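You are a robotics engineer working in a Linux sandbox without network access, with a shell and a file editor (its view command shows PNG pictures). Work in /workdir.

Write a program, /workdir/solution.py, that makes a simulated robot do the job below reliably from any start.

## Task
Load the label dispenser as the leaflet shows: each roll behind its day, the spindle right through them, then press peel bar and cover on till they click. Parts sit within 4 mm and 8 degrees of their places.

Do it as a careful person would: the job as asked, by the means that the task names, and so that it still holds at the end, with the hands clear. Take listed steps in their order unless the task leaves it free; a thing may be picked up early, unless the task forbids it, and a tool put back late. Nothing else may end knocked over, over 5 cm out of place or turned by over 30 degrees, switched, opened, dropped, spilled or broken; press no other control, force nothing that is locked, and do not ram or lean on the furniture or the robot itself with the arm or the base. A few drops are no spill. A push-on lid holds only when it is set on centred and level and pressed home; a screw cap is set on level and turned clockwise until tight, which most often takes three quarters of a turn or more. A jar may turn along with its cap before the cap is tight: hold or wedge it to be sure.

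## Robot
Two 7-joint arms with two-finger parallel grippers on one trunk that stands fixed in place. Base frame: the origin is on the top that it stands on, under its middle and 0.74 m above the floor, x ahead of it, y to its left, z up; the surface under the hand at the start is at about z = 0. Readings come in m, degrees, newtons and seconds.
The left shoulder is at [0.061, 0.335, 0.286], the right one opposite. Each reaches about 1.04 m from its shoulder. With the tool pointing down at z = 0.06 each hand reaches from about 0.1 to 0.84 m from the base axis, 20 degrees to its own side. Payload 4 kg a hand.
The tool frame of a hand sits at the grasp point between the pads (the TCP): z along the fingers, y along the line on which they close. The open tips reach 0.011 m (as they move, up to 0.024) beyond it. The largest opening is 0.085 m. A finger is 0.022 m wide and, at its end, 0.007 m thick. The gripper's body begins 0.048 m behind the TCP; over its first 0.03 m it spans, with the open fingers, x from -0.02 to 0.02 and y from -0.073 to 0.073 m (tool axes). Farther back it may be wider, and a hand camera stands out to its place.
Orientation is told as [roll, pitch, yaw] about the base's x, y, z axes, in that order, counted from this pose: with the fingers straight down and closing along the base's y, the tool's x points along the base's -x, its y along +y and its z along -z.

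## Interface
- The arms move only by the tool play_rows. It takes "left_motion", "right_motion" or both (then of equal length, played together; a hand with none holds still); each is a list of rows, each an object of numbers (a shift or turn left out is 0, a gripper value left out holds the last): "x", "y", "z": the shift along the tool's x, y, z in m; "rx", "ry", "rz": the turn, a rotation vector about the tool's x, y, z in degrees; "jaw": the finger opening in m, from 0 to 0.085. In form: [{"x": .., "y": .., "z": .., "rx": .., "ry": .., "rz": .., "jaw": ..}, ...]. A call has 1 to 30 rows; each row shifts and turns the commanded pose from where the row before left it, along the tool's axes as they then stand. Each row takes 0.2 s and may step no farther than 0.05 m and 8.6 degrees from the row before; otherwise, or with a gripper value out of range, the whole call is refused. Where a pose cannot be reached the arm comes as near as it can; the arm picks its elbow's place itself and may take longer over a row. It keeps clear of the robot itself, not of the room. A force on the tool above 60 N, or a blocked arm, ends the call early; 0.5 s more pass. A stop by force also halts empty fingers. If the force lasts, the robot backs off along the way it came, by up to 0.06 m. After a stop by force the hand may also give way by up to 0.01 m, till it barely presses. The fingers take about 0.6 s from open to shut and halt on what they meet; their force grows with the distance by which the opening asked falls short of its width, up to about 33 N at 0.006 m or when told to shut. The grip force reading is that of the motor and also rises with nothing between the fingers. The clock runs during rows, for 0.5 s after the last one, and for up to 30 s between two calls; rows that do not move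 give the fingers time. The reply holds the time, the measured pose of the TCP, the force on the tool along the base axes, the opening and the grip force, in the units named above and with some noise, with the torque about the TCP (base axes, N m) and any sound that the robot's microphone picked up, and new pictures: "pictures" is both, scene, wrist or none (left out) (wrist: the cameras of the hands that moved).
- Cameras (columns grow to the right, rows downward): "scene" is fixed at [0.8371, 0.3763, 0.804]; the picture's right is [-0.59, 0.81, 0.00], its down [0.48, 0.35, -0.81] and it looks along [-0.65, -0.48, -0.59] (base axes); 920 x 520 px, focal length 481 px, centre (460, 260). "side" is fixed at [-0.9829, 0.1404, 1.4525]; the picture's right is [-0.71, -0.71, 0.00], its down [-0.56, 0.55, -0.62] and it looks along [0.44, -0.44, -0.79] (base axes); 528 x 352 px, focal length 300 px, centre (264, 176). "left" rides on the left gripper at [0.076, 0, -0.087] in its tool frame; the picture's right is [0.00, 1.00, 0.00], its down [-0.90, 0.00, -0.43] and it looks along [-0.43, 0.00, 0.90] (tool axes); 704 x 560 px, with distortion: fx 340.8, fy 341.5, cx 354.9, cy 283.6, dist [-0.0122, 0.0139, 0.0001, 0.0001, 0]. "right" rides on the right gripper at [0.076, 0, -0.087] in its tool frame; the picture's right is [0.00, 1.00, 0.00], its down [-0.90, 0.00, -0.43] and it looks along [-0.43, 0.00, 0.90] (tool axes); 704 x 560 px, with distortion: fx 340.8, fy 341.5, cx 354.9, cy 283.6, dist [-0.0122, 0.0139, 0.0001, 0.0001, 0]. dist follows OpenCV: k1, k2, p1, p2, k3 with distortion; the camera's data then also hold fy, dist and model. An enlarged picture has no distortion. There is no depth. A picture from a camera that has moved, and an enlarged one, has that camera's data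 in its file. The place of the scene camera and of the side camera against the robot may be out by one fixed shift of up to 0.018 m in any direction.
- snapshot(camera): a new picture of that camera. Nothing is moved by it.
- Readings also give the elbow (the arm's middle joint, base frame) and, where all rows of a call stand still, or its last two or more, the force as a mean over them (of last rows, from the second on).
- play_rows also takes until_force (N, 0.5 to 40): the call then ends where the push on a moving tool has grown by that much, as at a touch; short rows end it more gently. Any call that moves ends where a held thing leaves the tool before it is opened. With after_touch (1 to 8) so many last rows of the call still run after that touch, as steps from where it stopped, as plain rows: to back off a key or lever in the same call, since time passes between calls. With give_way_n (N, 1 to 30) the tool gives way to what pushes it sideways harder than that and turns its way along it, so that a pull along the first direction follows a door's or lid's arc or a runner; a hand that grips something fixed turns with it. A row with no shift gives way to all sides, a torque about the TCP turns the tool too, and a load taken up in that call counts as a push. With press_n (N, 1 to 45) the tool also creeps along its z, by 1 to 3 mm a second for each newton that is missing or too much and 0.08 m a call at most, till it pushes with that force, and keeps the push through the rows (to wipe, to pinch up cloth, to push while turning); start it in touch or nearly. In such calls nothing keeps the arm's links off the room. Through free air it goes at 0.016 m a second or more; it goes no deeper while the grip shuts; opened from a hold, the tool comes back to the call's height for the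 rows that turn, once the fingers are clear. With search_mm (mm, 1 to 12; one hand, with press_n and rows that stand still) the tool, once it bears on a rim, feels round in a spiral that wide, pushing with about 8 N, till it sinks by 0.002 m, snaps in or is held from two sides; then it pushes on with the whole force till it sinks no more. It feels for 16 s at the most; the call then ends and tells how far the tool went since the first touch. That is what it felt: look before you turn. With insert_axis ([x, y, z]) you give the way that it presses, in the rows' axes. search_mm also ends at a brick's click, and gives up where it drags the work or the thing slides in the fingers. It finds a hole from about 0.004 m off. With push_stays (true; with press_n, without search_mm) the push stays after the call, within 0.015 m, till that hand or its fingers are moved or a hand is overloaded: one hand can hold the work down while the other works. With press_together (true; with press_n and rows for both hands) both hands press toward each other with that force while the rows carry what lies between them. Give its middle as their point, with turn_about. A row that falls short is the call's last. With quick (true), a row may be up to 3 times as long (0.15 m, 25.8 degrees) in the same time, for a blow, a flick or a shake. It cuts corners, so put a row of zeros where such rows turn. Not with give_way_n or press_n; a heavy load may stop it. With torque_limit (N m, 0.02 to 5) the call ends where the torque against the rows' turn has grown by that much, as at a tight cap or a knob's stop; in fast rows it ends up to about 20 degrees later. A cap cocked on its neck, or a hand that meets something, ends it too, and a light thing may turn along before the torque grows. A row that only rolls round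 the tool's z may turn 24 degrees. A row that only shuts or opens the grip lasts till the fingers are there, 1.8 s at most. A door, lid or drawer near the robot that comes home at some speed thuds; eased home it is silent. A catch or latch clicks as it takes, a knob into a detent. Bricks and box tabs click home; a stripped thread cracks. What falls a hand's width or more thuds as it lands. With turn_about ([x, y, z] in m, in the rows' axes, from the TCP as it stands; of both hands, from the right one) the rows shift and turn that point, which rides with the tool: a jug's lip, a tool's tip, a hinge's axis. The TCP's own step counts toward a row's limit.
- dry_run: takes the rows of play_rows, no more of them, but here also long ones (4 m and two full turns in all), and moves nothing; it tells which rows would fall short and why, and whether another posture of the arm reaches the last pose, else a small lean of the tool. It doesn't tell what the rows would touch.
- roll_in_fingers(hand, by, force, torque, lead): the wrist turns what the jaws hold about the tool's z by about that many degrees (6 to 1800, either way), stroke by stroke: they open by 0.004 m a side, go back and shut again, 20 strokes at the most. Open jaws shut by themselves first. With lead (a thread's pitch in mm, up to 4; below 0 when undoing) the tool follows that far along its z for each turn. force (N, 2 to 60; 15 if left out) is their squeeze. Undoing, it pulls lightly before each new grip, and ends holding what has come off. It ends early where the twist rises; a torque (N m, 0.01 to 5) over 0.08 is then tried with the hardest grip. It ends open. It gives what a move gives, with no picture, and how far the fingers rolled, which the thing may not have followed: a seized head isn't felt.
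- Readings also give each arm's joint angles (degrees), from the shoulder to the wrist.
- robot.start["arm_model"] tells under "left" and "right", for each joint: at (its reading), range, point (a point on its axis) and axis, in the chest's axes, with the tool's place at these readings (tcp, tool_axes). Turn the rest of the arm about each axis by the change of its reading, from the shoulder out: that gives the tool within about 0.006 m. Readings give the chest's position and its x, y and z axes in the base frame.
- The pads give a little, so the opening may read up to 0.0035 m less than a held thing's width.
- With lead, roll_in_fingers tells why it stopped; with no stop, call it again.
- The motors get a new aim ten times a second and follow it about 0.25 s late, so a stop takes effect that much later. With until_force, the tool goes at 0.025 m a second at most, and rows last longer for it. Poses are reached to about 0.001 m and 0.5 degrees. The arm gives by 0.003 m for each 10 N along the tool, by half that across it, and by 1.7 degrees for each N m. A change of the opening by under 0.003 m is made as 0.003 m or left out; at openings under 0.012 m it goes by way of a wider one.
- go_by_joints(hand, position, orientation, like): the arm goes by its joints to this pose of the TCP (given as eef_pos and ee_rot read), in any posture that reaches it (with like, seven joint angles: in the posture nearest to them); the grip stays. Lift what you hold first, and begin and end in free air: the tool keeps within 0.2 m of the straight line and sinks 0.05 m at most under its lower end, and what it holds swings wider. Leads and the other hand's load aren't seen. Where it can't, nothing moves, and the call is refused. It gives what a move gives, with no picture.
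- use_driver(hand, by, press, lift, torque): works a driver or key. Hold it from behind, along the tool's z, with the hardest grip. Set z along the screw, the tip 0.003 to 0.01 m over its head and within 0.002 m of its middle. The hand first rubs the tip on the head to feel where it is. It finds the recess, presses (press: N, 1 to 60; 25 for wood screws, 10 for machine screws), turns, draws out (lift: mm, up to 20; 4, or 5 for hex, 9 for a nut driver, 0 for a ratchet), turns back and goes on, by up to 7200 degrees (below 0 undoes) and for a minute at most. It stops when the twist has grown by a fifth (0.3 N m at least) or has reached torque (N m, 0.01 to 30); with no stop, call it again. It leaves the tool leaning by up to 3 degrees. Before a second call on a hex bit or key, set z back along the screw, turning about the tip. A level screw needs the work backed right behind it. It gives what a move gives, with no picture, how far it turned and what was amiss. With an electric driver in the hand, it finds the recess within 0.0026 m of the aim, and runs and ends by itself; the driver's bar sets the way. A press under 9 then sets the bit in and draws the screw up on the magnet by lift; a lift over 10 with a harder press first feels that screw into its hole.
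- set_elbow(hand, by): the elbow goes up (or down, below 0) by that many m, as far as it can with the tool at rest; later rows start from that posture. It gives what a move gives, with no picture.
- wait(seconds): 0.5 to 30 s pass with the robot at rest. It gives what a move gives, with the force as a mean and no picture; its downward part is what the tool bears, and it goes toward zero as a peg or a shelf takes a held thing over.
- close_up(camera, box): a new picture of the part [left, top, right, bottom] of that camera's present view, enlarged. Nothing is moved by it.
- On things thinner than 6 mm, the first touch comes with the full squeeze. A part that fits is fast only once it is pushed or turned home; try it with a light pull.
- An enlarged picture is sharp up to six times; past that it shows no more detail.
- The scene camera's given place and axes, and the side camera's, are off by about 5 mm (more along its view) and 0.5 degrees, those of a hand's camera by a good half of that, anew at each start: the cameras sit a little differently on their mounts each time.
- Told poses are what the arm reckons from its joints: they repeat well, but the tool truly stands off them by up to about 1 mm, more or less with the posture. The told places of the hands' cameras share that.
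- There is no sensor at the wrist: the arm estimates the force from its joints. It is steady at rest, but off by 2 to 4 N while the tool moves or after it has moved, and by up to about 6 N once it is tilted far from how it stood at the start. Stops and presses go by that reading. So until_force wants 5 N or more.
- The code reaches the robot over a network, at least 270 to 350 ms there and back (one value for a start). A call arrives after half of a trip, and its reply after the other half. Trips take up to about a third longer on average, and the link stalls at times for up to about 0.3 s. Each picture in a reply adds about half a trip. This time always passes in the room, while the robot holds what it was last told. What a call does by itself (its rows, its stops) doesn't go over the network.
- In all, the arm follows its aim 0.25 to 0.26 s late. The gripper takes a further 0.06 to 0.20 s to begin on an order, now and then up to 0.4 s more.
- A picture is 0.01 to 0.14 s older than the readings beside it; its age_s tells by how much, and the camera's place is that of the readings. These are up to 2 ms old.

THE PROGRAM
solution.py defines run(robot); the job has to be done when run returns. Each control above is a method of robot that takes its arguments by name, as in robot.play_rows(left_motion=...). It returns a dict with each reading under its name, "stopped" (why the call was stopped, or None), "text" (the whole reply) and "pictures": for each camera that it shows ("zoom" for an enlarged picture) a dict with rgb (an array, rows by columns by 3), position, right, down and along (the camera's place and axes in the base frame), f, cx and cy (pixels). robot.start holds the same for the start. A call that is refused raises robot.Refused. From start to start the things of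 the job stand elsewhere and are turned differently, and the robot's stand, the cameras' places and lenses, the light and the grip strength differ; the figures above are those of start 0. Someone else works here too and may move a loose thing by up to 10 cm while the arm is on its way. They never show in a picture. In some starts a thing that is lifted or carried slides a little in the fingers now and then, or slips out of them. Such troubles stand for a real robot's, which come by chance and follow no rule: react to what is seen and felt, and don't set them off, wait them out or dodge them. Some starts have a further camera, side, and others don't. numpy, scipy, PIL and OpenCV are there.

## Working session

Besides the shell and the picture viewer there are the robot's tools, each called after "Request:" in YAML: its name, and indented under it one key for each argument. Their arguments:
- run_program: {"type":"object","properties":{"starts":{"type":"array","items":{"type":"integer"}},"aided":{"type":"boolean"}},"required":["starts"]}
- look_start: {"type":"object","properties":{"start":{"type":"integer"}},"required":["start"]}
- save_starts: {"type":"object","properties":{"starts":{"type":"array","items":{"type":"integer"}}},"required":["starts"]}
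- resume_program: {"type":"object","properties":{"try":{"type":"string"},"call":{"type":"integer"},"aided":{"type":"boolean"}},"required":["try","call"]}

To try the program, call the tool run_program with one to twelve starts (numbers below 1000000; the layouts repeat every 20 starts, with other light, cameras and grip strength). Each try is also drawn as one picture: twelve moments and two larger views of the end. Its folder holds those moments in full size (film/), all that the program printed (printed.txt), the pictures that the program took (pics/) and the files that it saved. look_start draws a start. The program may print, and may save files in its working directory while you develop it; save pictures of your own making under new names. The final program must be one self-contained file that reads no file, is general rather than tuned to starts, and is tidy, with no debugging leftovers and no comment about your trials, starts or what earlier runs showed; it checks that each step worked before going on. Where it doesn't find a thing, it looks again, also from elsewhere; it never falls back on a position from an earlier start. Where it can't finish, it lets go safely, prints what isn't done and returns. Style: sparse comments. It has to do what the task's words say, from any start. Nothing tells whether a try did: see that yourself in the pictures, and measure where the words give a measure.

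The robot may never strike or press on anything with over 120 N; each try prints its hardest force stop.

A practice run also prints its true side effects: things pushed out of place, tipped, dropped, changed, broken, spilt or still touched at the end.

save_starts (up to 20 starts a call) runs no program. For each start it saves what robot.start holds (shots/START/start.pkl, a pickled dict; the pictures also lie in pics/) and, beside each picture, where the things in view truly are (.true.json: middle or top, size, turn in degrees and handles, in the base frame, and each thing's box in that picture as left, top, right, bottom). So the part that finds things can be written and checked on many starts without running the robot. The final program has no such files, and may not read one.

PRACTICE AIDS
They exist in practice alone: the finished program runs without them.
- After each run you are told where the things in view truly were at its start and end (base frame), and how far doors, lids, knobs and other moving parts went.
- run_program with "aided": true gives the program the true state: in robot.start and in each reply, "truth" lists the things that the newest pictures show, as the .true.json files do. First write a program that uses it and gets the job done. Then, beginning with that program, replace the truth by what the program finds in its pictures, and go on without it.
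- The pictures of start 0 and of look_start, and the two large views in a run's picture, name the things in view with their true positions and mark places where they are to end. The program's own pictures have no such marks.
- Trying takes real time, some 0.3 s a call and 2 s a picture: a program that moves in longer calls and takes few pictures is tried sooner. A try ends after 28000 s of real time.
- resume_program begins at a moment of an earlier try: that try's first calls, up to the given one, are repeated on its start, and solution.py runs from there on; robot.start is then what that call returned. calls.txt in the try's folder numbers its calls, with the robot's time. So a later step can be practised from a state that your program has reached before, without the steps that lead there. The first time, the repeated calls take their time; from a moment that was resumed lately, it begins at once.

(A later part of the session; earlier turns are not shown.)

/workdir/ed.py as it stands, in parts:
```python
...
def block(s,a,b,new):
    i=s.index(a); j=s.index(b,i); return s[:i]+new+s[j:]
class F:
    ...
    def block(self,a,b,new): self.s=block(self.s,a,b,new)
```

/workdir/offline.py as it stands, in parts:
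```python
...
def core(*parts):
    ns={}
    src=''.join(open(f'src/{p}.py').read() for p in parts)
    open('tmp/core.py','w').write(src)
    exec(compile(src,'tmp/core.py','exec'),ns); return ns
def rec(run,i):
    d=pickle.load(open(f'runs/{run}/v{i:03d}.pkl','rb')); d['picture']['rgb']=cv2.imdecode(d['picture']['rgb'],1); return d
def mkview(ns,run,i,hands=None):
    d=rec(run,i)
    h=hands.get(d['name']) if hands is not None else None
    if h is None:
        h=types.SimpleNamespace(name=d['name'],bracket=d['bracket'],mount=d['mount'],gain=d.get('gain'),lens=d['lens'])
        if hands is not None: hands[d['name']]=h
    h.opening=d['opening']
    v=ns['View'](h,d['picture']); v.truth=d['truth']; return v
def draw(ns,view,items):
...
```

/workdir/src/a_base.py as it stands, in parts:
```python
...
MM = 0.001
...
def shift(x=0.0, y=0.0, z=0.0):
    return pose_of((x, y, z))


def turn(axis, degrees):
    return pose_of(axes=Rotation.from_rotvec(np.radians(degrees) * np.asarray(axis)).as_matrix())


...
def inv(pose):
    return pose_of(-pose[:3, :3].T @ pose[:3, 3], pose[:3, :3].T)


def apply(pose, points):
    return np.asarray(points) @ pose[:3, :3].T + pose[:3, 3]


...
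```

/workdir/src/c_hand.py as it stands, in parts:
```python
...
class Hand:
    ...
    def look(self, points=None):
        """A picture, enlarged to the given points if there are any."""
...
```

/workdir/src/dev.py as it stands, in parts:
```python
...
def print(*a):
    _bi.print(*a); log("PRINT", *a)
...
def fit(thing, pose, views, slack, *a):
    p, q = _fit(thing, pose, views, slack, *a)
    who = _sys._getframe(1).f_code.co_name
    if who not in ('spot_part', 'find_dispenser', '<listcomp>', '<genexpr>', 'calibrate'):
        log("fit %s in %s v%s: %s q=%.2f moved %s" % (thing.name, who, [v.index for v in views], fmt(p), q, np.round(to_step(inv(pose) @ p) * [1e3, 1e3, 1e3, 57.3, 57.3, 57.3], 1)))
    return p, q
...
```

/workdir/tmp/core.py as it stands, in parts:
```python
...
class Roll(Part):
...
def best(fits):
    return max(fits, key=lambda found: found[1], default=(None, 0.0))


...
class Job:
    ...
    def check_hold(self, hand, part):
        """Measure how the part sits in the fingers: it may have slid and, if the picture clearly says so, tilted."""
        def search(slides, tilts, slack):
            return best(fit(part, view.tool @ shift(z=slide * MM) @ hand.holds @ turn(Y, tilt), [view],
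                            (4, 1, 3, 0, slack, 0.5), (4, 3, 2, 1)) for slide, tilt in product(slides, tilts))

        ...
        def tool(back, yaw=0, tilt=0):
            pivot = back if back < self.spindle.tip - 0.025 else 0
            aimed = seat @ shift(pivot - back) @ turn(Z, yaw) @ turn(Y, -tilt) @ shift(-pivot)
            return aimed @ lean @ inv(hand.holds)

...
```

```bash
cd /workdir && cat src/d_job.py | head -330
```

```text
# ---------------------------------------------------------------- the job

CARRY = 0.07        # a carried part's lowest point
RUN_UP = 0.255      # the spindle's way from before the Sunday wall to its place
# Stretches of that way, as the distance left and the step: slow into the two walls.
THREADING = ((0.24, 0.004), (0.222, 0.0015), (0.18, 0.005), (0.14, 0.005), (0.1, 0.005), (0.06, 0.005), (0.018, 0.005),
             (-0.003, 0.0015), (-1, 0.0015))
MEETING_POINT = (0.33, 0.0, 0.18)
LOOKOUTS = [(x, y) for x in (0.3, 0.2, 0.42) for y in (0.3, -0.3, 0.0, 0.15, -0.15, 0.45, -0.45, 0.6, -0.6)]


class Job:
    def __init__(self, robot):
        self.robot = robot
        self.hands = self.left, self.right = Hand(robot, "left"), Hand(robot, "right")
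        self.dispenser = Dispenser()
        self.rolls = [Roll(day) for day in range(7)]
        self.spindle, self.bar, self.cover = Spindle(), PeelBar(), Cover()
        self.parts = [*self.rolls, self.spindle, self.bar, self.cover]
        self.clutter = np.zeros((0, 2))
        self.calibrated = set()

    def use(self, hand):
        """Take the other hand out of the way."""
        for other in self.hands:
            if other is not hand and not other.held:
                other.park()
        return hand

    def hand_for(self, point, preferred):
        return self.use(preferred if preferred.side * point[1] > -0.17 else self.hands[preferred is self.left])

    # ---- finding

    def survey(self):
        """Look over both sides for the dispenser and for what stands round it."""
        views = [self.use(hand).look_at((0.3, hand.side * 0.22, 0), 0.4, 0) for hand in (self.right, self.left)]
        pose, quality = best(find_dispenser(self.dispenser, view) for view in views)
        if quality > 0.35:
            self.dispenser.pose = at_height(pose, PLATE_TOP)
        self.clutter = np.array([view.at_level(pixel, 0.008)[:2] for view in views
                                 for blob in view.blobs("wood", 0.008, 30e-4)
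                                 for pixel in cv2.convexHull(blob.astype(np.float32))[:, 0]]).reshape(-1, 2)
        return views

    def see_dispenser(self, hand):
        """Measure the dispenser's pose as this hand reckons it."""
        dispenser = self.dispenser
        near = dispenser.pose[:2, 3] if dispenser.pose is not None else (0.3, 0)
        for spot in [None, near, *sorted(LOOKOUTS, key=lambda spot: np.hypot(*np.subtract(spot, near)))[:8]]:
            pose = dispenser.pose
            if spot is not None:
                pose, quality = find_dispenser(dispenser, self.use(hand).look_at((*spot, 0), 0.38, 0))
            if pose is None:
                continue
            pose = at_height(pose, PLATE_TOP)
            target = apply(pose, (0, -0.02, 0))
            view = self.use(hand).look_at(target, 0.27, 5, apply(pose, dispenser.corners * (1, 1, 0)))
            pose, quality = fit(dispenser, pose, [view], (6, 6, 0.7 if hand in self.calibrated else 4, 0, 0, 2), (7, 4, 2, 1))
            if quality > 0.5:
                dispenser.pose = pose
                return view
        raise Failed("the dispenser is not to be seen")

    def calibrate(self, hand):
        self.see_dispenser(hand)
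        pose = self.dispenser.pose
        points = apply(pose, box_corners((-0.11, 0.11), (-0.065, 0.04), (0,)))
        views = [hand.look_at(pose[:3, 3], 0.29, slant, points, yaw) for yaw, slant in ((20, 0), (190, 10), (110, 20))]
        pose = calibrate(hand, self.dispenser, pose, views)
        if pose is None:
            raise Failed("the dispenser does not show well")
        self.dispenser.pose = pose
        self.calibrated.add(hand)

    def inspect(self, part, guess):
        """Measure a part from two sides near where it is thought to be."""
        def around(pose):
            return np.concatenate([apply(pose, part.corners) + d for d in box_corners((-0.02, 0.02), (-0.02, 0.02), (0,))])

        part.lay(0)
        middle = apply(guess, part.corners.mean(0))
        hand = self.hand_for(middle, self.left if part in self.rolls else self.right)
        distance = 0.24 if part in self.rolls else 0.28
        slender = part in (self.spindle, self.bar) and middle[0] < 0.38
        slant, swing = (0, self.swing_out(hand, guess, 28)) if slender else (28, np.eye(4))
        first = hand.look_at(middle, distance, slant, around(guess), swing=swing)
        part.in_dispenser = self.inside(part, guess)
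        found = [fit(part, guess, [first], part.slack, (4, 3, 2, 1.5))]
        if found[0][1] < 0.8:
            found += spot_part(part, first)
        pose, quality = best(found)
        if quality < 0.4:
            return None, 0.0
        second = hand.look_at(apply(pose, part.corners.mean(0)), distance, 0, around(pose))
        part.in_dispenser = self.inside(part, pose)
        found = None, 0.0
        for rolled in part.lays:
            if found[1] < part.sure:
                part.lay(rolled)
                measured, quality = fit_in_depth(part, pose, [first, second])
                found = best([found, ((hand, rolled, measured), quality)])
        return found

    def inside(self, part, pose):
        """Whether a part at this pose reaches into the dispenser's trough."""
        points = apply(inv(self.dispenser.pose) @ pose, np.linspace(*np.sort(part.corners[:, 0])[[0, -1]], 9)[:, None] * X)
        return box_distance(box_corners((-WALL_X, WALL_X), (0.012, 0.04), (0.015, 0.045)), points) < 0

    @staticmethod
    def swing_out(hand, pose, degrees):
        """A turn about a part's long axis that takes the hand away from its shoulder."""
        axis = pose[:3, 0]
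        return turn(axis, degrees * np.sign(np.cross(axis, Z) @ (pose[:3, 3] - hand.shoulder)))

    def find(self, part):
        """Measure the part's pose; gives the hand that is to take it."""
        found = self.inspect(part, part.pose) if part.pose is not None else (None, 0.0)
        near = part.pose[:2, 3] if part.pose is not None else (0.3, 0.3 if part in self.rolls else -0.3)
        spots, tried = [near, *sorted(LOOKOUTS, key=lambda spot: np.hypot(*np.subtract(spot, near)))], []
        for count, spot in enumerate(spots):
            if found[1] > (0.7 if count < 6 else 0.55):
                break
            spot = np.r_[spot, 0.02]
            hand = self.hand_for(spot, self.left if part in self.rolls else self.right)
            view = hand.look_at(spot, 0.36, 15, spot + box_corners((-0.15, 0.15), (-0.17, 0.17), (0,)))
            for other in self.parts:
                if other is not part and other.pose is None and (other in self.rolls) == (part in self.rolls):
                    other.pose = next((pose for pose, quality in spot_part(other, view) if quality > 0.5), None)
            for pose in best_distinct([(quality, pose) for pose, quality in spot_part(part, view)], 0.3, 2):
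                if found[1] <= 0.7 and sum(gap(pose, other)[0] < 0.03 for other in tried) < 2:
                    tried.append(pose)
                    found = best([found, self.inspect(part, pose)])
        if found[1] < 0.5:
            raise Failed("it is not to be seen")
        hand, rolled, pose = found[0]
        part.lay(rolled)
        part.pose = levelled(pose)
        part.in_dispenser = self.inside(part, pose)
        return self.use(hand)

    # ---- the dispenser's place

    def working_pose(self):
        """Between the boards, with the Sunday end toward the right hand."""
        def merit(pose):
            room = np.linalg.norm(self.clutter - pose[:2, 3], axis=1).min(initial=0.17)
            return room - 0.1 * gap(pose, self.dispenser.pose)[0]
        return max((flat(0.255, y, PLATE_TOP, -90) for y in np.arange(-0.15, 0.22, 0.005)), key=merit)

    def stand_dispenser(self):
        dispenser = self.dispenser
        self.see_dispenser(self.left)
        start, goal = dispenser.pose, self.working_pose()
        distance, angle = gap(start, goal)
        if distance < 0.015 and angle < 3:
            return
        sweep = wrap(yaw_of(goal) - yaw_of(start))
        count = int(abs(sweep) / 4) + 1
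        turning = [shift(z=0.015) @ goal @ turn(Z, sweep * (k / count - 1)) for k in range(count + 1)]

        def strain(option):
            hand, grip = option
            tools = [pose @ grip for pose in [start, *turning]]
            cramped = -min(0, *(hand.ease(tool) for tool in tools))
            return max(abs(hand.twist(tool)) for tool in tools) + 50 * cramped + 20 * (hand is self.right)

        hand, grip = min(product(self.hands, (dispenser.grip, dispenser.grip @ turn(Z, 180))), key=strain)
        self.use(hand).travel(shift(z=0.07) @ start @ grip, jaw=0.08)
        for height in (0.03, 0.0):
            if hand.feel(shift(z=height) @ start @ grip) > 0.003:
                raise Failed("the fingers met something")
            if fit(dispenser, start, [hand.look()], (2, 2, 1, 0, 0, 1))[1] < 0.3:
                raise Failed("it has been moved")
        hand.held, hand.origin, hand.holds = dispenser, start, inv(grip)
        if abs(hand.set_jaw(0) - dispenser.width) > 0.005:
            raise Failed("the grip missed")
        hand.line(shift(z=0.015) @ hand.aim, 0.004)
        hand.line(turning[0] @ grip, 0.008)
        hand.origin = dispenser.pose = goal
        hand.play([pose @ grip for pose in turning])
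        hand.line(goal @ grip, 0.003)
        self.release(hand, 0.08)
        self.see_dispenser(hand)
        if gap(dispenser.pose, goal)[0] > 0.015:
            raise Failed("it did not end where it should")

    # ---- taking and letting go

    def room(self, part, tool):
        """How far the hand, opened for a part, is from the other things."""
        points = apply(tool, hand_points(part.width + part.margin / 2))
        return min(thing.distance(apply(inv(thing.pose), points)) for thing in [self.dispenser, *self.parts]
                   if thing is not part and thing.pose is not None)

    def ways_to_hold(self, part, pose):
        """Pairs of the part's pose, turned about its axis if it is round, and the tool's pose in that frame."""
        heights = tip_reach(part.width) - np.array(part.depths)
        if abs(pose[2, 0]) > 0.6:
            return [(pose @ turn(Z, end) @ turn(X, lean),
                     shift(0.003 * np.sign(pitch)) @ turn(Y, pitch) @ turn(Z, flip) @ shift(z=heights[-1] + 0.004) @ TOOL_DOWN)
                    for end, lean, pitch, flip in product((0, 180), range(0, 360, 15), (38, -38), part.flips)]
        if part.reversible and (inv(self.seat(part)) @ pose)[0, 0] < 0:
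            pose = pose @ turn(Z, 180)
        return [(pose @ turn(X, lean), turn(Y, pitch) @ turn(Z, flip) @ shift(-part.along, 0, height) @ TOOL_DOWN)
                for lean, pitch, flip, height in product(part.leans, part.pitches, part.flips, heights)]

    def choose_grip(self, hand, part, pose):
        cradled = abs(pose[2, 3] - part.height) < 0.005 and abs(pose[2, 0]) < 0.04
        floor = BOARD_TOP + 0.001 + pose[2, 3] - part.height if cradled else apply(pose, part.corners)[:, 2].min()
        points = hand_points(part.width)

        def cost(way):
            tool, placed = way[0] @ way[1], self.seat(part) @ way[1]
            if not hand.reaches(tool) or apply(tool, points)[:, 2].min() < floor:
                return np.inf
            leans = [np.degrees(np.linalg.norm(yaw_and_lean(end)[1])) for end in (tool, placed)]
            tight = sum(max(0.001 - self.room(part, end), 0) for end in (tool, tool @ shift(z=-0.03), placed))
            return leans[0] + 2 * leans[1] + 5000 * tight + 1500 * np.linalg.norm(way[1][1:3, 3]) + 5 * (placed[1, 0] * hand.side > 0) \
                + 0.02 * (abs(hand.twist(tool)) + abs(hand.twist(placed))) + 200 * (abs(hand.twist(placed)) > 160)

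        way = min(self.ways_to_hold(part, pose), key=cost)
        if cost(way) == np.inf:
            raise Failed("it lies out of reach")
        return way

    def grasp(self, hand, part, pose, grip):
        hover = pose @ grip @ shift(z=-0.075)
        opening = min(part.width + part.margin, 0.085)
        hand.travel(hand.eased(at_height(hover, max(hover[2, 3], safe_height(hover)))), jaw=opening)
        if hand.aim[2, 3] > hover[2, 3] + 0.01:
            hand.feel(hover, step=0.008)
        for height in (0.04, 0.0):
            if hand.feel(pose @ grip @ shift(z=-height), step=0.008) > 0.003:
                raise Failed("the fingers met something")
            view = hand.look(apply(pose, part.corners))
            seen, quality = fit(part, pose, [view], (2, 2, 1.5, 0, 0.1, 1), (4, 3, 2, 1))
            if quality < 0.3 or gap(seen, pose)[0] > 0.006:
                raise Failed("it has been moved")
            pose = seen
        holds = inv(hand.pose) @ pose
        holds[1, 3] = 0
        if abs(hand.set_jaw(0) - part.width) > 0.004:
            hand.set_jaw(opening)
            raise Failed("the grip missed")
        hand.held, hand.holds, hand.origin = part, holds, pose

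    def lift(self, hand, part, height=CARRY):
        lowest = apply(hand.aim @ hand.holds, part.corners)[:, 2].min()
        hand.line(shift(z=0.012) @ hand.aim, 0.004)
        hand.line(hand.eased(shift(z=max(height - 0.012 - lowest, 0.01)) @ hand.aim, least=-6), 0.012)

    def pick(self, part):
        """Take a part up, the right way up; gives the hand that holds it."""
        hand = self.find(part)
        self.grasp(hand, part, *self.choose_grip(hand, part, part.pose))
        self.lift(hand, part)
        for _ in range(4):
            if not part.roll_in_grip(hand.opening):
                return hand
            hand = self.pass_over(hand, part, part.roll_in_grip(hand.opening))
        raise Failed("it cannot be turned the right way up")

    def pass_over(self, giver, part, degrees):
        """Pass a part to the other hand, which takes it from so many degrees round its long axis."""
        taker = self.hands[giver is self.left]
        level = tool_pose(MEETING_POINT, 180)
        giver.rise(level[2, 3])
        giver.travel(pose_of(level[:3, 3], giver.aim[:3, :3]), pace=0.8)
        giver.travel(level, pace=0.8)
        giver.line(level @ turn(X, -giver.side * degrees / 2))
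        self.check_hold(giver, part)
        pose = giver.pose @ giver.holds
        pose = pose @ turn(Z, 180 * (pose[0, 0] > 0)) @ turn(X, -giver.side * degrees)
        along = (inv(pose) @ giver.pose)[0, 3]
        part.lay(0)
        grip = shift(along - 0.055 * np.sign(along), 0, tip_reach(part.width) - part.depths[0]) @ TOOL_DOWN
        self.grasp(taker, part, pose, grip)
        giver.held = None
        giver.set_jaw(part.width + 0.02)
        giver.line(giver.aim @ shift(z=-0.08))
        giver.park()
        taker.holds = min((taker.holds, taker.holds @ turn(Z, 180)),
                          key=lambda holds: abs(taker.twist(self.seat(part) @ inv(holds))))
        taker.origin = at_height(self.dispenser.pose @ shift(y=0.11), -part.corners[:, 2].min())
        taker.line(tool_pose(taker.aim[:3, 3], 180))
        return taker

    def release(self, hand, opening):
        hand.held = None
        hand.set_jaw(min(opening, 0.085))
        hand.line(shift(z=0.012) @ hand.aim, 0.006)
        hand.line(shift(z=0.063) @ hand.aim, 0.02)

    def let_go_safely(self):
        for hand in sorted(self.hands, key=lambda hand: bool(hand.held)):
            thing = hand.held
            if thing:
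                if thing is self.spindle:
                    self.withdraw(hand)
                down = self.holding_at(hand, hand.origin)
                if gap(hand.aim, at_height(down, hand.aim[2, 3]))[0] > 0.02:
                    hand.rise(max(down[2, 3] + 0.065, 0.115))
                    hand.travel(at_height(down, hand.aim[2, 3]), pace=0.7)
                hand.feel(shift(z=-0.002) @ down)
                thing.pose = hand.origin
                self.release(hand, thing.width + 0.01)
            elif hand.aim[2, 2] > -0.8:
                hand.line(hand.aim @ shift(z=-0.06), 0.01)
                hand.park()
            hand.rise(0.14)

    # ---- setting parts in

    def seat(self, part):
        return self.dispenser.pose @ part.seat

    def sits(self, part, views):
        seat = self.seat(part)
        part.in_dispenser = True
        pose, quality = fit(part, seat, views, (3, 3, 1, 0, 1, 2), (4, 3, 2, 1))
        (along, across, above), angle = offset(pose, seat)
        return quality > 0.35 and np.hypot(along, across) < 0.0035 and abs(above) < 0.005 and angle < 6

    @staticmethod
    def holding_at(hand, pose, run=0.0):
        """The tool's pose that holds the part at a pose, a round one leant as the arm needs for a run along it."""
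        def ease(tool):
```

```bash
cd /workdir && cat src/d_job.py | tail -n +331; cat src/e_run.py src/dev.py mk.py
```

```text
            return min(hand.ease(shift(*(s * pose[:3, 0])) @ tool) for s in np.linspace(0, run, 6))

        tools = [pose @ turn(X, lean) @ inv(hand.holds) for lean in sorted(range(-14, 15, 2), key=abs)]
        if not isinstance(hand.held, (Roll, Spindle)):
            return tools[0]
        return next((tool for tool in tools if ease(tool) > -1), max(tools, key=ease))

    def check_hold(self, hand, part):
        """Measure how the part sits in the fingers: it may have slid and, if the picture clearly says so, tilted."""
        def search(slides, tilts, slack):
            return best(fit(part, view.tool @ shift(z=slide * MM) @ hand.holds @ turn(Y, tilt), [view],
                            (4, 1, 3, 0, slack, 0.5), (4, 3, 2, 1)) for slide, tilt in product(slides, tilts))

        view = hand.look()
        straight, tilted = (search((0, 4, 8, 12), (0,), slack) for slack in (0, 4))
        if max(straight[1], tilted[1]) < 0.65:
            tilted = best([tilted, search((0, 5, 10, 15), (-48, -36, -24, -12, 12, 24, 36, 48), 8)])
        held, quality = tilted if tilted[1] > straight[1] + 0.2 else straight
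        if quality < 0.45:
            raise Failed("it has shifted in the fingers")
        hand.holds = inv(view.tool) @ held
        return view

    def check_dispenser(self, views):
        pose, quality = fit(self.dispenser, self.dispenser.pose, views, (1.5, 1.5, 0.3, 0, 0, 0.1), (4, 2, 1))
        if quality < 0.25:
            raise Failed("the dispenser has been moved")
        self.dispenser.pose = pose

    def bring_over(self, hand, part, height):
        """Hold a part above its seat and look at both; gives the tool's pose that seats it."""
        goal = self.holding_at(hand, self.seat(part))
        hand.rise(goal[2, 3] + height)
        over = at_height(goal, hand.aim[2, 3])
        if part not in self.rolls:  # lengthwise over the dispenser
            axis = self.seat(part)[:3, 0]
            hand.travel(hand.eased(shift(*(axis * (axis @ (hand.aim - over)[:3, 3]))) @ over, least=-4), pace=0.8)
        hand.travel(over, pace=0.8)
        if hand.aim[2, 3] > goal[2, 3] + height + 0.005 and hand.feel(shift(z=height) @ goal, step=0.008) > 0.003:
            raise Failed("something is in the way")
        self.check_dispenser([self.check_hold(hand, part)])
        return self.holding_at(hand, self.seat(part))

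    def load_roll(self, roll):
        hand = self.pick(roll)
        goal = self.bring_over(hand, roll, 0.063)
        hand.line(shift(z=0.055) @ goal, 0.004)
        if hand.feel(shift(z=-0.001) @ goal, 6, 0.005) > 0.007:
            raise Failed("it does not go down into its bay")
        roll.pose = self.seat(roll)
        self.dispenser.empty = False
        self.release(hand, roll.width + 0.01)
        if not self.sits(roll, [self.see_dispenser(hand)]):
            raise Failed("it does not sit in its bay")

    def line_up(self, hand):
        """Bring the held spindle into line with its holes, as seen from several sides by the other hand."""
        spindle, dispenser, other = self.spindle, self.dispenser, self.hands[hand is self.left]
        for _ in range(3):
            hand.settle()
            held = hand.pose @ hand.holds
            region = np.r_[apply(held, spindle.corners), apply(dispenser.pose, box_corners((-0.03, 0.11), (-0.065, 0), (0,)))]
            views = [other.look_at(apply(held, (0.19, 0, 0)), 0.27, -8, region, swing=turn(Y, degrees))
                     for degrees in (39, 26, 13, 0)]
            for view in views:
                view.hide(hand.pose, hand.opening)
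            held, quality = fit(spindle, held, views, (1.5, 1.5, 2, 0, 6, 0.7), (25, 12, 6, 3, 2))
            if quality < 0.3:
                raise Failed("it has shifted in the fingers")
            self.check_dispenser(views)
            hand.holds = inv(hand.pose) @ held
            wanted = self.seat(spindle) @ shift(-RUN_UP)
            hand.line(self.holding_at(hand, wanted, RUN_UP), 0.003)
            if abs(apply(inv(wanted) @ held, spindle.tip * X)[1:]).max() < 0.008:
                return other.park()
        raise Failed("it does not stay in line")

    def thread(self, hand):
        """Slide the held spindle home, yielding sideways; where it snags, draw back and aim the tip a little aside."""
        def to_go():
            return -(inv(seat) @ hand.aim @ hand.holds)[0, 3]

        def tool(back, yaw=0, tilt=0):
            pivot = back if back < self.spindle.tip - 0.025 else 0
            aimed = seat @ shift(pivot - back) @ turn(Z, yaw) @ turn(Y, -tilt) @ shift(-pivot)
            return aimed @ lean @ inv(hand.holds)

        seat, idle = self.seat(self.spindle), hand.force
        lean = pose_of(axes=(inv(seat) @ self.holding_at(hand, seat @ shift(-to_go()), to_go()) @ hand.holds)[:3, :3])
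        for aside in product((0, 0.7, -0.7), (0, 0.7, -0.7, 1.4)):
            stalls = 0
            while stalls < 2:
                before = to_go()
                end, step = next(stretch for stretch in THREADING if stretch[0] < before - 0.002)
                hand.line(tool(before, *aside), 0.003)
                hand.line(tool(end, *aside), 0.0015 if stalls or any(aside) else step, force=7)
                stalls += before - to_go() < 0.0015
                if to_go() < (0.0045 if stalls else 0.001):
                    return
                sideways = (hand.force - idle) @ seat[:3, :3] * (0, 1, 1)
                if np.linalg.norm(sideways) > 4:
                    seat = seat @ shift(*(0.3 * MM * sideways))
            hand.line(tool(min(to_go() + 0.012, RUN_UP), *aside), 0.004)
        raise Failed("it does not go through")

    def withdraw(self, hand):
        """Draw the held spindle out of the dispenser."""
        held = hand.aim @ hand.holds
        inserted = RUN_UP + offset(held, self.seat(self.spindle))[0][0]
        if inserted > 0.005 and self.inside(self.spindle, held):
            hand.line(shift(*(-inserted * held[:3, 0])) @ hand.aim, 0.006)

    def knob_gap(self, hand):
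        """How far the spindle's knob stands off the Sunday wall."""
        spindle = self.spindle
        view = hand.look_at(apply(self.seat(spindle), (-0.005, 0, 0)), 0.22, 0)
        self.check_dispenser([view])
        spindle.in_dispenser = True
        spindle.pose, quality = fit(spindle, self.seat(spindle), [view], (8, 2, 0.5, 0, 0.3, 0.3), (9, 5, 3, 1.5))
        if quality < 0.4:
            raise Failed("its knob is not at the wall")
        return -offset(spindle.pose, self.seat(spindle))[0][0]

    def poke(self, hand, start, end, force):
        """Come down with shut fingers and push along a line."""
        hand.travel(hand.eased(at_height(start, max(start[2, 3] + 0.03, 0.125))), jaw=0)
        if hand.feel(start, step=0.008) < 0.003:
            hand.line(end, 0.0015, force=force)
        hand.line(start, 0.004)
        hand.rise(0.13)

    def insert_spindle(self):
        spindle = self.spindle
        hand = self.find(spindle)
        if spindle.in_dispenser:
            knob, out = spindle.pose[:3, 3], -offset(spindle.pose, self.seat(spindle))[0][0]
            ahead = apply(self.seat(spindle), max(0.014, 0.1 - out) * X)
            spindle.pose = levelled(pose_of(knob, np.outer(unit(ahead - knob), X)))
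        self.grasp(hand, spindle, *self.choose_grip(hand, spindle, spindle.pose))
        if not spindle.in_dispenser:
            start = self.holding_at(hand, self.seat(spindle) @ shift(-RUN_UP), RUN_UP)
            self.lift(hand, spindle, CARRY if gap(hand.aim, start)[1] < 45 else 0.28)
            hand.travel(at_height(start, hand.aim[2, 3]), pace=0.7)
            if hand.feel(start) > 0.003:
                raise Failed("something is in the way")
            self.line_up(hand)
        self.thread(hand)
        self.check_dispenser([hand.look()])
        spindle.pose = self.seat(spindle)
        self.release(hand, spindle.width + 0.008)
        for allowed in (0.002, 0.0027, 0.0032):
            out = self.knob_gap(hand)
            if out < allowed:
                return
            home = self.seat(spindle) @ shift(-0.022, 0, tip_reach(0) - 0.005) @ turn(Z, 180) @ TOOL_DOWN
            home, axis = hand.eased(home, spindle.pose[:3, 3]), self.seat(spindle)[:3, 0]
            self.poke(hand, shift(*(-(out + 0.008) * axis)) @ home, shift(*(0.002 * axis)) @ home, 6)
        raise Failed("it does not go right home")

    def hook_in(self, hand, goal):
        """Dip the peel bar's Monday end into its clip and slide it to the stop, so that the other end clears its own."""
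        end = self.seat(self.bar) @ shift(-0.112)
        dipped, along = end @ shift(z=0.004) @ turn(Y, -3) @ inv(end) @ goal, end[:3, 0]
        hand.line(shift(*(0.003 * along + 0.016 * Z)) @ dipped, 0.004)
        hand.feel(shift(*(0.003 * along)) @ dipped, 7, 0.004)
        hand.line(shift(*(-0.0022 * along)) @ dipped, 0.0015)
        goal = shift(*(-0.0015 * along)) @ goal
        hand.line(at_height(goal, hand.aim[2, 3]), 0.0015)
        return goal

    def press_on(self, part):
        hand = self.pick(part)
        goal = self.bring_over(hand, part, 0.03)
        hand.heard = False
        if part is self.bar:
            goal = self.hook_in(hand, goal)
        else:
            hand.line(shift(z=0.022) @ goal, 0.004)
        if hand.feel(goal, 8, 0.004) > 0.008:
            raise Failed("it does not go down on its place")
        for force in (30, 40):
            hand.line(shift(z=-0.017) @ goal, 0.0015, force=force)
            hand.line(at_height(hand.aim, hand.pose[2, 3]), 0.003)
            fast = hand.heard or not hand.line(shift(z=0.006) @ hand.aim, 0.001, force=6)
            if fast:
                break
        part.pose = self.seat(part)
        self.release(hand, part.width + 0.006)
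        if not fast:
            top = pose_of(apply(part.pose, (0.007 + tip_reach(0)) * Z), levelled(goal @ TOOL_DOWN, 1)[:3, :3]) @ TOOL_DOWN
            self.poke(hand, shift(z=0.008) @ top, shift(z=-0.02) @ top, 40)
        if not (fast or hand.heard):
            raise Failed("it does not click")
        if not self.sits(part, [self.see_dispenser(hand)]):
            raise Failed("it does not sit in its place")

    # ---- the whole

    def attempt(self, what, step, *arguments):
        for again in range(5):
            try:
                if again:
                    self.let_go_safely()
                    self.regain()
                return step(*arguments)
            except (Failed, self.robot.Refused) as trouble:
                print(f"{what}: {trouble}")
        raise Failed(what)

    def regain(self):
        """After a mishap, make sure of where the dispenser stands."""
        if self.spindle.in_dispenser:
            self.see_dispenser(self.right)
        elif len(self.calibrated) == 2:
            self.stand_dispenser()

    def prepare(self):
        for hand in self.hands:
            hand.line(at_height(hand.aim, max(hand.aim[2, 3], 0.32)), 0.03)
            hand.elbow_up(hand.home)
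        self.survey()

    def check_rolls(self):
        view = self.see_dispenser(self.left)
        for roll in self.rolls:
            roll.done = roll.done and self.sits(roll, [view])

    def work(self):
        self.attempt("first look", self.prepare)
        for hand in (self.right, self.left):
            self.attempt("camera check", self.calibrate, hand)
        self.attempt("dispenser", self.stand_dispenser)
        for _ in range(3):
            for roll in self.rolls:
                if not roll.done:
                    self.attempt(roll.name, self.load_roll, roll)
                    roll.done = True
            self.attempt("rolls", self.check_rolls)
            if all(roll.done for roll in self.rolls):
                break
        else:
            raise Failed("rolls")
        self.attempt("dispenser", self.stand_dispenser)
        self.attempt("spindle", self.insert_spindle)
        self.spindle.done = True
        for part in (self.bar, self.cover):
            self.attempt(part.name, self.press_on, part)
            part.done = True


def run(robot):
    job = Job(robot)
    try:
        job.work()
    except Failed:
        print("Not done:", ", ".join(part.name for part in job.parts if not part.done))
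    for step in (job.let_go_safely, job.left.park, job.right.park):
        try:
            step()
        except (Failed, robot.Refused) as trouble:
            print(f"clearing the hands: {trouble}")


# ======== development only
import pickle as _pk, time as _tm, traceback as _tb, builtins as _bi, sys as _sys
_log = open("log.txt", "a")
def log(*a):
    _bi.print(*a, file=_log); _log.flush()
def print(*a):
    _bi.print(*a); log("PRINT", *a)
def fmt(p):
    return "%s yaw %.2f tilt %.2f" % (np.round(p[:3, 3] * 1000, 1), yaw_of(p), np.degrees(np.arcsin(np.clip(p[2, 0], -1, 1))))
class Spy:
    def __init__(self, robot):
        self.r = robot; self.start = robot.start; self.Refused = robot.Refused; self.n = 0; self.truth = {t['name']: t for t in robot.start.get('truth') or []}
    def __getattr__(self, name):
        f = getattr(self.r, name)
        def call(**kw):
            self.n += 1
            try:
                r = f(**kw)
            except self.Refused as e:
                log("   #%d %s REFUSED %s" % (self.n, name, e)); self.n -= 1; raise
            for t in r.get('truth') or []: self.truth[t['name']] = t
            h = kw.get('hand') or ('left' if 'left_motion' in kw else 'right' if 'right_motion' in kw else None)
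            if h and h + '_eef_pos' in r:
                extra = [l for l in r['text'].split('\n') if not l.startswith(('t:', 'left_', 'right_', 'chest', 'left joints', 'right joints', 'truth'))]
                extra = ' | '.join(extra).replace('; the commanded pose is now the measured one', ' (measured)').replace('the force on the tool changed by as much as was asked', 'TOUCH')
                log("   #%d t=%.0f %s %s %s %s F%s w%.1f j%s %s" % (self.n, r['t'], h[0], np.round(np.array(r[h + '_eef_pos']) * 1000, 1), r[h + '_ee_rot'], {k: v for k, v in kw.items() if 'motion' not in k and k not in ('hand', 'like', 'position', 'orientation')} or '', r[h + '_contact_force'], r[h + '_gripper_width'] * 1000, ' '.join(str(int(j)) for j in r[h + '_joint angles']), extra))
            return r
        return call
_view_init = View.__init__
_count = [0]
_job = [None]
def _state():
    j = _job[0]
    if j is None: return None
    return dict(model=j.robot.start.get('arm_model'), chest=j.robot.start.get('chest position'), hands={h.name: {k: (getattr(v, 'name', None) if k == 'held' else v) for k, v in vars(h).items() if k in ('mount', 'gain', 'bracket', 'held', 'holds', 'origin', 'aim', 'shoulder')} for h in j.hands},
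                things={t.name: {k: v for k, v in vars(t).items() if k in ('pose', 'done', 'empty', 'in_dispenser', 'rolled')} for t in [j.dispenser, *j.parts]}, clutter=j.clutter)
def _spy_init(self, hand, picture):
    _view_init(self, hand, picture)
    _count[0] += 1; self.index = _count[0]
    log("   view %d (call %d)" % (self.index, hand.robot.n))
    pic = dict(picture); pic['rgb'] = cv2.imencode('.png', picture['rgb'])[1]
    _pk.dump(dict(picture=pic, name=hand.name, opening=hand.opening, bracket=hand.bracket, mount=hand.mount, gain=hand.gain, truth=dict(hand.robot.truth), state=_state(), call=hand.robot.n, lens={k: v for k, v in hand.lens.items() if k != 'rgb'}), open("v%03d.pkl" % self.index, "wb"))
View.__init__ = _spy_init
_fit = fit
def fit(thing, pose, views, slack, *a):
    p, q = _fit(thing, pose, views, slack, *a)
    who = _sys._getframe(1).f_code.co_name
    if who not in ('spot_part', 'find_dispenser', '<listcomp>', '<genexpr>', 'calibrate'):
        log("fit %s in %s v%s: %s q=%.2f moved %s" % (thing.name, who, [v.index for v in views], fmt(p), q, np.round(to_step(inv(pose) @ p) * [1e3, 1e3, 1e3, 57.3, 57.3, 57.3], 1)))
    return p, q
_fid = fit_in_depth
def fit_in_depth(thing, pose, views):
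    p, q = _fid(thing, pose, views)
    log("fit %s in inspect v%s: %s rolled %d q=%.2f" % (thing.name, [v.index for v in views], fmt(p) if p is not None else None, thing.rolled, q))
    return p, q
_ch = Job.check_hold
def _spy_hold(self, hand, part):
    before = hand.holds
    v = _ch(self, hand, part)
    log("fit %s in check_hold v[%d]: %s slid %s" % (part.name, v.index, fmt(v.tool @ hand.holds), np.round(to_step(inv(before) @ hand.holds) * [1e3, 1e3, 1e3, 57.3, 57.3, 57.3], 1)))
    return v
Job.check_hold = _spy_hold
_job_init = Job.__init__
def _spy_job(self, robot):
    _job_init(self, robot); _job[0] = self
Job.__init__ = _spy_job
def restore(job, state):
    things = {t.name: t for t in [job.dispenser, *job.parts]}
    for n, d in state['things'].items():
        for k, v in d.items(): setattr(things[n], k, v)
    for h in job.hands:
        for k, v in state['hands'][h.name].items():
            if k != 'aim': setattr(h, k, things.get(v) if k == 'held' else v)
        job.calibrated.add(h)
    job.clutter = state['clutter']
_run = run
def run(robot):
    robot = Spy(robot)
    t0 = _tm.process_time()
    try:
        if 'STATE' in globals():
            robot.start.setdefault('arm_model', STATE['model'])
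            job = Job(robot); restore(job, STATE)
            experiment(job, robot)
        else:
            _run(robot)
    except Exception:
        log(_tb.format_exc()); raise
    finally:
        log('cpu %.0f s' % (_tm.process_time() - t0))
import sys,pickle,base64
# mk.py [final] | [run view experiment.py]
src=''.join(open(f'src/{p}.py').read() for p in ('a_base','b_view','b2_models','c_hand','d_job','e_run'))
if len(sys.argv)>1 and sys.argv[1]=='final': pass
else:
    src+=open('src/dev.py').read()
    if len(sys.argv)>3:
        d=pickle.load(open(f'runs/{sys.argv[1]}/v{int(sys.argv[2]):03d}.pkl','rb'))
        print('state at call',d['call'])
        src+='\nimport base64\nSTATE=_pk.loads(base64.b64decode(%r))\n'%base64.b64encode(pickle.dumps(d['state']))+open(sys.argv[3]).read()
compile(src,'s','exec')
open('solution.py','w').write(src)
```

```bash
cd /workdir && cat e31.py offline.py ed.py show.py lq.py; cat x.py
```

```text
from offline import *
ns=core('a_base','b_view','b2_models','c_hand','d_job'); g=types.SimpleNamespace(**ns)
np.set_printoptions(suppress=True,precision=1)
run='025_start18'; v=mkview(ns,run,26); d=rec(run,26); r=g.Roll(1)
h=types.SimpleNamespace(look=lambda:v,holds=d['state']['hands']['left']['holds'])
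g.Job.check_hold(None,h,r); p=v.tool@h.holds; print(p[:3,3]*1e3,np.degrees(np.arcsin(p[2,0])),v.truth['tuesday label roll'])
for run,i,j,part in [('020_start0',116,117,g.Cover()),('020_start0',124,125,g.Cover()),('020_start0',128,129,g.Cover()),('020_start0',103,104,g.Cover()),('020_start9',74,75,g.PeelBar())]:
    vs=[mkview(ns,run,k) for k in (i,j)]; c=g.spot_part(part,vs[0]); print(run,i,[(np.round(p[:3,3]*1e3).tolist(),round(float(q),2)) for p,q in c[:3]])
    for rolled in part.lays:
        part.lay(rolled); p,q=g.fit_in_depth(part,c[0][0],vs); print('  ',rolled,'%.2f'%q,None if p is None else (p[:3,3]*1e3,round(g.yaw_of(p),1)))
print(vs[0].truth['peel bar'],rec('020_start0',117)['truth']['dispenser cover'])
import pickle,glob,cv2,numpy as np,types
def core(*parts):
    ns={}
    src=''.join(open(f'src/{p}.py').read() for p in parts)
    open('tmp/core.py','w').write(src)
    exec(compile(src,'tmp/core.py','exec'),ns); return ns
def rec(run,i):
    d=pickle.load(open(f'runs/{run}/v{i:03d}.pkl','rb')); d['picture']['rgb']=cv2.imdecode(d['picture']['rgb'],1); return d
def mkview(ns,run,i,hands=None):
    d=rec(run,i)
    h=hands.get(d['name']) if hands is not None else None
    if h is None:
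        h=types.SimpleNamespace(name=d['name'],bracket=d['bracket'],mount=d['mount'],gain=d.get('gain'),lens=d['lens'])
        if hands is not None: hands[d['name']]=h
    h.opening=d['opening']
    v=ns['View'](h,d['picture']); v.truth=d['truth']; return v
def draw(ns,view,items):
    im=np.ascontiguousarray(view.lens['rgb'][:,:,::-1]).copy()
    im[view.clear<.5]=im[view.clear<.5]*.5+np.array([60,0,60])
    for thing,pose in items:
        if pose is None: continue
        for p,t,o,c in thing.edges(ns['apply'](ns['inv'](pose),view.eye)):
            q,n,f,vis=view.find_edges(ns['apply'](pose,p),t@pose[:3,:3].T,o@pose[:3,:3].T,c,0.0015)
            P=view.project(ns['apply'](pose,p))
            for a,b,ff,vv in zip(P,q,f,vis):
                if vv: cv2.circle(im,tuple(((a-.5)*16).astype(int)),16,(0,255,0) if ff and np.linalg.norm(a-b)<2*max(.5,view.scale(pose[:3,3])*2e-4) else (255,0,255),-1,cv2.LINE_AA,4)
    return im
def sub(s,a,b,n=1):
    assert s.count(a)>=1,a
    return s.replace(a,b) if n==0 else s.replace(a,b,n)
def block(s,a,b,new):
    i=s.index(a); j=s.index(b,i); return s[:i]+new+s[j:]
class F:
    def __init__(self,n): self.p=f'src/{n}.py'; self.s=open(self.p).read()
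    def __enter__(self): return self
    def __exit__(self,*a):
        if a[0] is None: open(self.p,'w').write(self.s)
    def sub(self,a,b,n=1): self.s=sub(self.s,a,b,n)
    def block(self,a,b,new): self.s=block(self.s,a,b,new)
import sys,pickle,cv2,numpy as np
def im(run,i):
    d=pickle.load(open(f'runs/{run}/v{i:03d}.pkl','rb')); return cv2.imdecode(d['picture']['rgb'],1)[:,:,::-1]
def sheet(ims,cols,w,out='tmp/a.png'):
    h=int(w*560/704); ims=[cv2.resize(np.ascontiguousarray(i),(w,h),interpolation=cv2.INTER_AREA) for i in ims]
    while len(ims)%cols: ims.append(ims[0]*0)
    cv2.imwrite(out,np.vstack([np.hstack(ims[i:i+cols]) for i in range(0,len(ims),cols)]))
if __name__=='__main__':
    # show.py cols width run:i,i,i ...
    ims=[]
    for a in sys.argv[3:]:
        r,l=a.split(':'); ims+=[im(r,int(i)) for i in l.split(',')]
    sheet(ims,int(sys.argv[1]),int(sys.argv[2]))
import sys,re,subprocess
# lq.py run [from to]: log without plain moves
out=subprocess.run(['python3','lg.py',*sys.argv[1:]],capture_output=True,text=True).stdout.split('\n')
for l in out:
    if l.startswith(' #') and not re.search('TOUCH|heard|stop|left the|reach|REFUSED',l): continue
    print(re.sub(r' j-?\d+( -?\d+){6}','',l).replace(' tilt',' t').replace(' yaw',' y').replace('moved ','')[:200])
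def experiment(job, robot):
    for h in job.hands: h.aim = h.pose
    job.attempt("bar", job.press_on, job.bar)
    job.attempt("cover", job.press_on, job.cover)
```

```bash
cd /workdir && cat > tmp/p.py <<'EOF'
from ed import *
with F('d_job') as f:
    f.block('        def search(slides, tilts, slack):','        held, quality = tilted if', '''        def search(slides, tilts, slack, asides=(0,)):
            return best(fit(part, view.tool @ shift(aside * MM, 0, slide * MM) @ hand.holds @ turn(Y, tilt), [view],
                            (4, 1, 3, 0, slack, 0.5), (4, 3, 2, 1)) for slide, tilt, aside in product(slides, tilts, asides))

        view = hand.look()
        straight, tilted = (search((0, 4, 8, 12), (0,), slack) for slack in (0, 4))
        if max(straight[1], tilted[1]) < 0.65:
            tilted = best([tilted, search((0, 7, 14, 21), (-48, -36, -24, -12, 12, 24, 36, 48), 8, (-8, 0, 8))])
''')
EOF
PYTHONPATH=. python3 tmp/p.py && cat > e32.py <<'EOF'
from offline import *
import time
ns=core('a_base','b_view','b2_models','c_hand','d_job'); g=types.SimpleNamespace(**ns)
np.set_printoptions(suppress=True,precision=1)
run='025_start18'; v=mkview(ns,run,26); d=rec(run,26); r=g.Roll(1)
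h0=d['state']['hands']['left']['holds']
h=types.SimpleNamespace(look=lambda:v,holds=h0)
t=time.time()
g.Job.check_hold(None,h,r); p=v.tool@h.holds; print(time.time()-t,p[:3,3]*1e3,np.degrees(np.arcsin(p[2,0])),v.truth['tuesday label roll'])
print(h0[:3,3]*1e3,h.holds[:3,3]*1e3, g.apply(g.inv(v.tool),v.truth['tuesday label roll']['middle'])*1e3)
tp=p.copy(); tp[:3,3]=v.truth['tuesday label roll']['middle']
p2,q2=g.fit(r,tp,[v],(4,1,3,0,8,.5),(4,3,2,1)); print(p2[:3,3]*1e3,q2, g.fit(r,p,[v],(.1,.1,.1,0,.1,.1),(1,))[1])
cv2.imwrite('tmp/a.png',np.hstack([draw(ns,v,[(r,p)]),draw(ns,v,[(r,p2)])]))
EOF
python3 e32.py
```

```text
4.805535078048706 [282.3  97.   88.4] -46.61870769149094 {'name': 'tuesday label roll', 'centre': [0.283, 0.098, 0.088], 'size': [0.052, 0.052, 0.024], 'yaw': 91.0, 'tilt': 137, 'foot_top_z': [0.062, 0.115]}Traceback (most recent call last):
  File "/workdir/e32.py", line 10, in <module>
    print(h0[:3,3]*1e3,h.holds[:3,3]*1e3, g.apply(g.inv(v.tool),v.truth['tuesday label roll']['middle'])*1e3)
                                                                ~~~~~~~~~~~~~~~~~~~~~~~~~~~~~^^^^^^^^^^
KeyError: 'middle'
```

```bash
cd /workdir && python3 lq.py 020_start9 | tail -60 | head -50; cat lg.py; python3 show.py 3 500 020_start9:72,73,74,75 020_start0:103,104
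```

```text
fit peel bar in inspect v[146, 147]: [ 327.8 -170.3 30. ] y -96.57 t -1.46 q=0.34 [ 0.2 -3.5 -6.7 0. 2.8 -1.6]
fit peel bar in inspect v[149]: [ 333.4 -153.6 36.8] y -94.59 t 2.10 q=0.75 [ 0.9 6.7 5. -0. -2.1 -0.6]
fit peel bar in inspect v[149, 150]: [ 329.2 -159.4 29.9] y -96.48 t -1.23 q=0.41 [ 5.9 -3.8 -7.1 0. 3.3 -1.9]
fit peel bar in inspect v[152]: [ 320.4 -231.8 55.8] y -92.40 t -0.34 q=0.00 [0. 0. 0. 0. 0. 0.]
fit peel bar in inspect v[152, 153]: [ 329.6 -159. 32.2] y -96.59 t -1.85 q=0.44 [ 1.6 -2.7 -5.5 0. 3.3 -1.7]
fit peel bar in inspect v[155]: [ 328. -235.5 43.1] y -95.44 t 0.36 q=0.55 [-1.4 2.3 -4.4 0. -0.5 -1.1]
fit peel bar in inspect v[155, 156]: [ 326.9 -177.9 30.1] y -96.71 t -1.73 q=0.34 [-0.3 -3.5 -6.6 0. 2.9 -1.7]
PRINT peel bar: it is not to be seen
fit dispenser in see_dispenser v[175]: [255.9 30.4 8.1] y -89.73 t 0.00 q=0.93 [ 0.1 0.1 0.1 0. 0. -0. ]
fit peel bar in inspect v[176]: [ 288.7 -132.7 20. ] y -88.41 t 0.49 q=0.00 [0. 0. 0. 0. 0. 0.]
fit peel bar in inspect v[176, 177]: [ 328.6 -170.4 34.4] y -96.94 t -4.71 q=0.34 [ 0.1 -2.8 -7. 0. 6.1 -2.5]
fit peel bar in inspect v[179]: [ 323. -156.6 33.6] y -90.90 t -1.10 q=0.15 [-0.2 -0.4 1.4 0. -0.1 1.1]
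fit peel bar in inspect v[179, 180]: [ 322.5 -158.6 17.2] y -91.63 t 8.03 q=0.49 [-6. -0.4 0.8 -0. -8.7 3.9]
fit peel bar in inspect v[182]: [ 324.6 -144.6 47.1] y -92.41 t -0.46 q=0.00 [0. 0. 0. 0. 0. 0.]
fit peel bar in inspect v[182, 183]: [ 322.6 -158.4 18. ] y -91.65 t 7.82 q=0.43 [-4.9 -0.7 0.3 -0. -8.3 3.5]
fit peel bar in inspect v[185]: [ 332.5 -154.1 35.3] y -94.62 t 1.93 q=0.75 [-8.6 10. 12.3 -0. -2. -4. ]
fit peel bar in inspect v[185, 186]: [ 329. -159.3 29.6] y -96.37 t -1.04 q=0.41 [ 5.2 -3.1 -5.8 -0. 3. -1.8]
fit peel bar in inspect v[188]: [ 333.1 -154.7 36.6] y -95.03 t 1.22 q=0.76 [-6.2 7.2 8. 0. -2.1 -0.7]
fit peel bar in inspect v[188, 189]: [ 328.8 -159.6 29.4] y -96.45 t -1.16 q=0.40 [ 5.1 -3.4 -6.3 -0. 3.2 -1.8]
fit peel bar in inspect v[191]: [ 324.1 -147.8 35.3] y -90.25 t -0.20 q=0.09 [-1.1 1.8 -1.4 0. 0. 1.3]
fit peel bar in inspect v[191, 192]: [ 328. -170.2 30.2] y -96.62 t -1.96 q=0.36 [-0.7 -3.5 -7. 0. 3.5 -1.9]
fit peel bar in inspect v[194]: [ 323.7 -161.7 9.6] y -90.71 t 0.04 q=0.13 [ 2.5 -1.3 -6.3 -0. -0.1 -1.4]
fit peel bar in inspect v[194, 195]: [ 322.5 -160.7 16.2] y -93.04 t 4.81 q=0.51 [-4. -0.7 -1. -0. -5.5 2.8]
fit peel bar in inspect v[197]: [ 322.1 -224.4 42.6] y -93.49 t -0.18 q=0.00 [0. 0. 0. 0. 0. 0.]
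fit peel bar in inspect v[197, 198]: [ 328. -167.2 29.5] y -96.50 t -1.44 q=0.36 [-0.3 -3.5 -6.7 -0. 2.8 -1.5]
fit peel bar in inspect v[200]: [ 333.6 -153.3 36.7] y -94.59 t 2.04 q=0.77 [ 0.2 7.5 5.1 -0. -2.1 -0.4]
fit peel bar in inspect v[200, 201]: [ 327.6 -170.2 28.6] y -96.47 t -1.28 q=0.37 [-1.3 -4. -7.6 -0. 2.9 -1.7]
fit peel bar in inspect v[203]: [ 320.6 -228. 55.9] y -92.41 t -0.22 q=0.00 [0. 0. 0. 0. 0. 0.]
fit peel bar in inspect v[203, 204]: [ 328.1 -167.7 30.6] y -96.55 t -1.90 q=0.34 [-0.4 -3.8 -7.6 -0. 3.2 -1.7]
fit peel bar in inspect v[206]: [ 326.4 -224. 47.9] y -94.34 t -0.05 q=0.00 [0. 0. 0. 0. 0. 0.]
fit peel bar in inspect v[206, 207]: [ 328.8 -159. 29.7] y -96.31 t -0.79 q=0.44 [ 1.7 -3.2 -6. -0. 2.4 -1.4]
PRINT peel bar: it is not to be seen
fit dispenser in see_dispenser v[226]: [255.9 30.6 8.2] y -89.70 t 0.00 q=0.91 [-0.2 -0. 0.2 0. 0. 0. ]
fit peel bar in inspect v[227]: [ 288.7 -132.7 20. ] y -88.41 t 0.49 q=0.00 [0. 0. 0. 0. 0. 0.]
fit peel bar in inspect v[227, 228]: [ 328.1 -170.2 33.5] y -96.92 t -4.55 q=0.33 [-0.1 -2.9 -7.3 0. 5.7 -2.5]
fit peel bar in inspect v[230]: [ 333.7 -153.4 37.7] y -94.95 t 1.25 q=0.71 [-3.8 10. 6.5 0. -2. -2.8]
fit peel bar in inspect v[230, 231]: [ 327.5 -170.5 29. ] y -96.48 t -1.29 q=0.36 [-0.8 -3.5 -6.6 0. 3.1 -1.8]
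fit peel bar in inspect v[233]: [ 332.9 -154.5 35.9] y -95.10 t 0.99 q=0.75 [-4.1 8.8 5.6 -0. -2. -2.7]
fit peel bar in inspect v[233, 234]: [ 328.4 -160. 28.5] y -96.38 t -1.20 q=0.38 [ 5.7 -4. -7.6 0. 2.2 -1.3]
fit peel bar in inspect v[236]: [ 332.7 -153.9 35.7] y -94.65 t 1.90 q=0.77 [-7.7 10.5 11.8 0. -2.1 -4. ]
fit peel bar in inspect v[236, 237]: [ 329. -159.2 29.8] y -96.41 t -1.16 q=0.41 [ 5.4 -3.2 -6.1 -0. 3.1 -1.8]
fit peel bar in inspect v[239]: [ 333.1 -154.6 36.1] y -95.06 t 1.14 q=0.76 [-6.3 7.7 7.4 0. -2.2 -0.6]
fit peel bar in inspect v[239, 240]: [ 327.8 -171.6 29.5] y -96.39 t -1.05 q=0.38 [-0.9 -3.5 -6.4 -0. 2.9 -1.6]
fit peel bar in inspect v[242]: [ 324.5 -154.6 36.3] y -90.39 t -0.01 q=0.15 [-1. 2.5 -0.6 0. -0.2 1.2]
fit peel bar in inspect v[242, 243]: [ 323.4 -159.5 17.3] y -92.33 t 6.41 q=0.49 [-4.9 0.5 0.9 -0. -7. 3.1]
fit peel bar in inspect v[245]: [ 332.1 -154.1 33.6] y -94.64 t 2.09 q=0.77 [-0.5 8.1 15. 0. -2.2 -5.2]
fit peel bar in inspect v[245, 246]: [ 328.6 -159.8 28.2] y -96.37 t -0.76 q=0.42 [ 5.7 -3.1 -5.6 0. 2.8 -1.7]
fit peel bar in inspect v[248]: [ 322.9 -217. 42.9] y -93.48 t -0.17 q=0.00 [0. 0. 0. 0. 0. 0.]
fit peel bar in inspect v[248, 249]: [ 327.1 -176.7 29.5] y -96.62 t -1.54 q=0.36 [-1.1 -3.6 -6.7 -0. 3. -1.7]
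fit peel bar in inspect v[251]: [ 334.1 -146.4 36.5] y -94.91 t 1.49 q=0.68 [ 4.7 6.1 2.1 -0. -1.6 -0.8]
import sys,re
# lg.py run [from_call to_call] : compact log
L=open(f'runs/{sys.argv[1]}/log.txt').read().split('\n'); a,b=(int(sys.argv[2]),int(sys.argv[3])) if len(sys.argv)>3 else (0,10**6); n=0
for l in L:
    m=re.match(r'   #(\d+)',l)
    if m: n=int(m[1])
    if a<=n<=b and not l.startswith('   view'):
        l=re.sub(r'; the commanded pose now.*?got','',l).replace("'until_force'",'uf').replace('stopped in ','').replace(' (left hand)','').replace(' (right hand)','')
        print(re.sub(r' +',' ',l)[:330])
```

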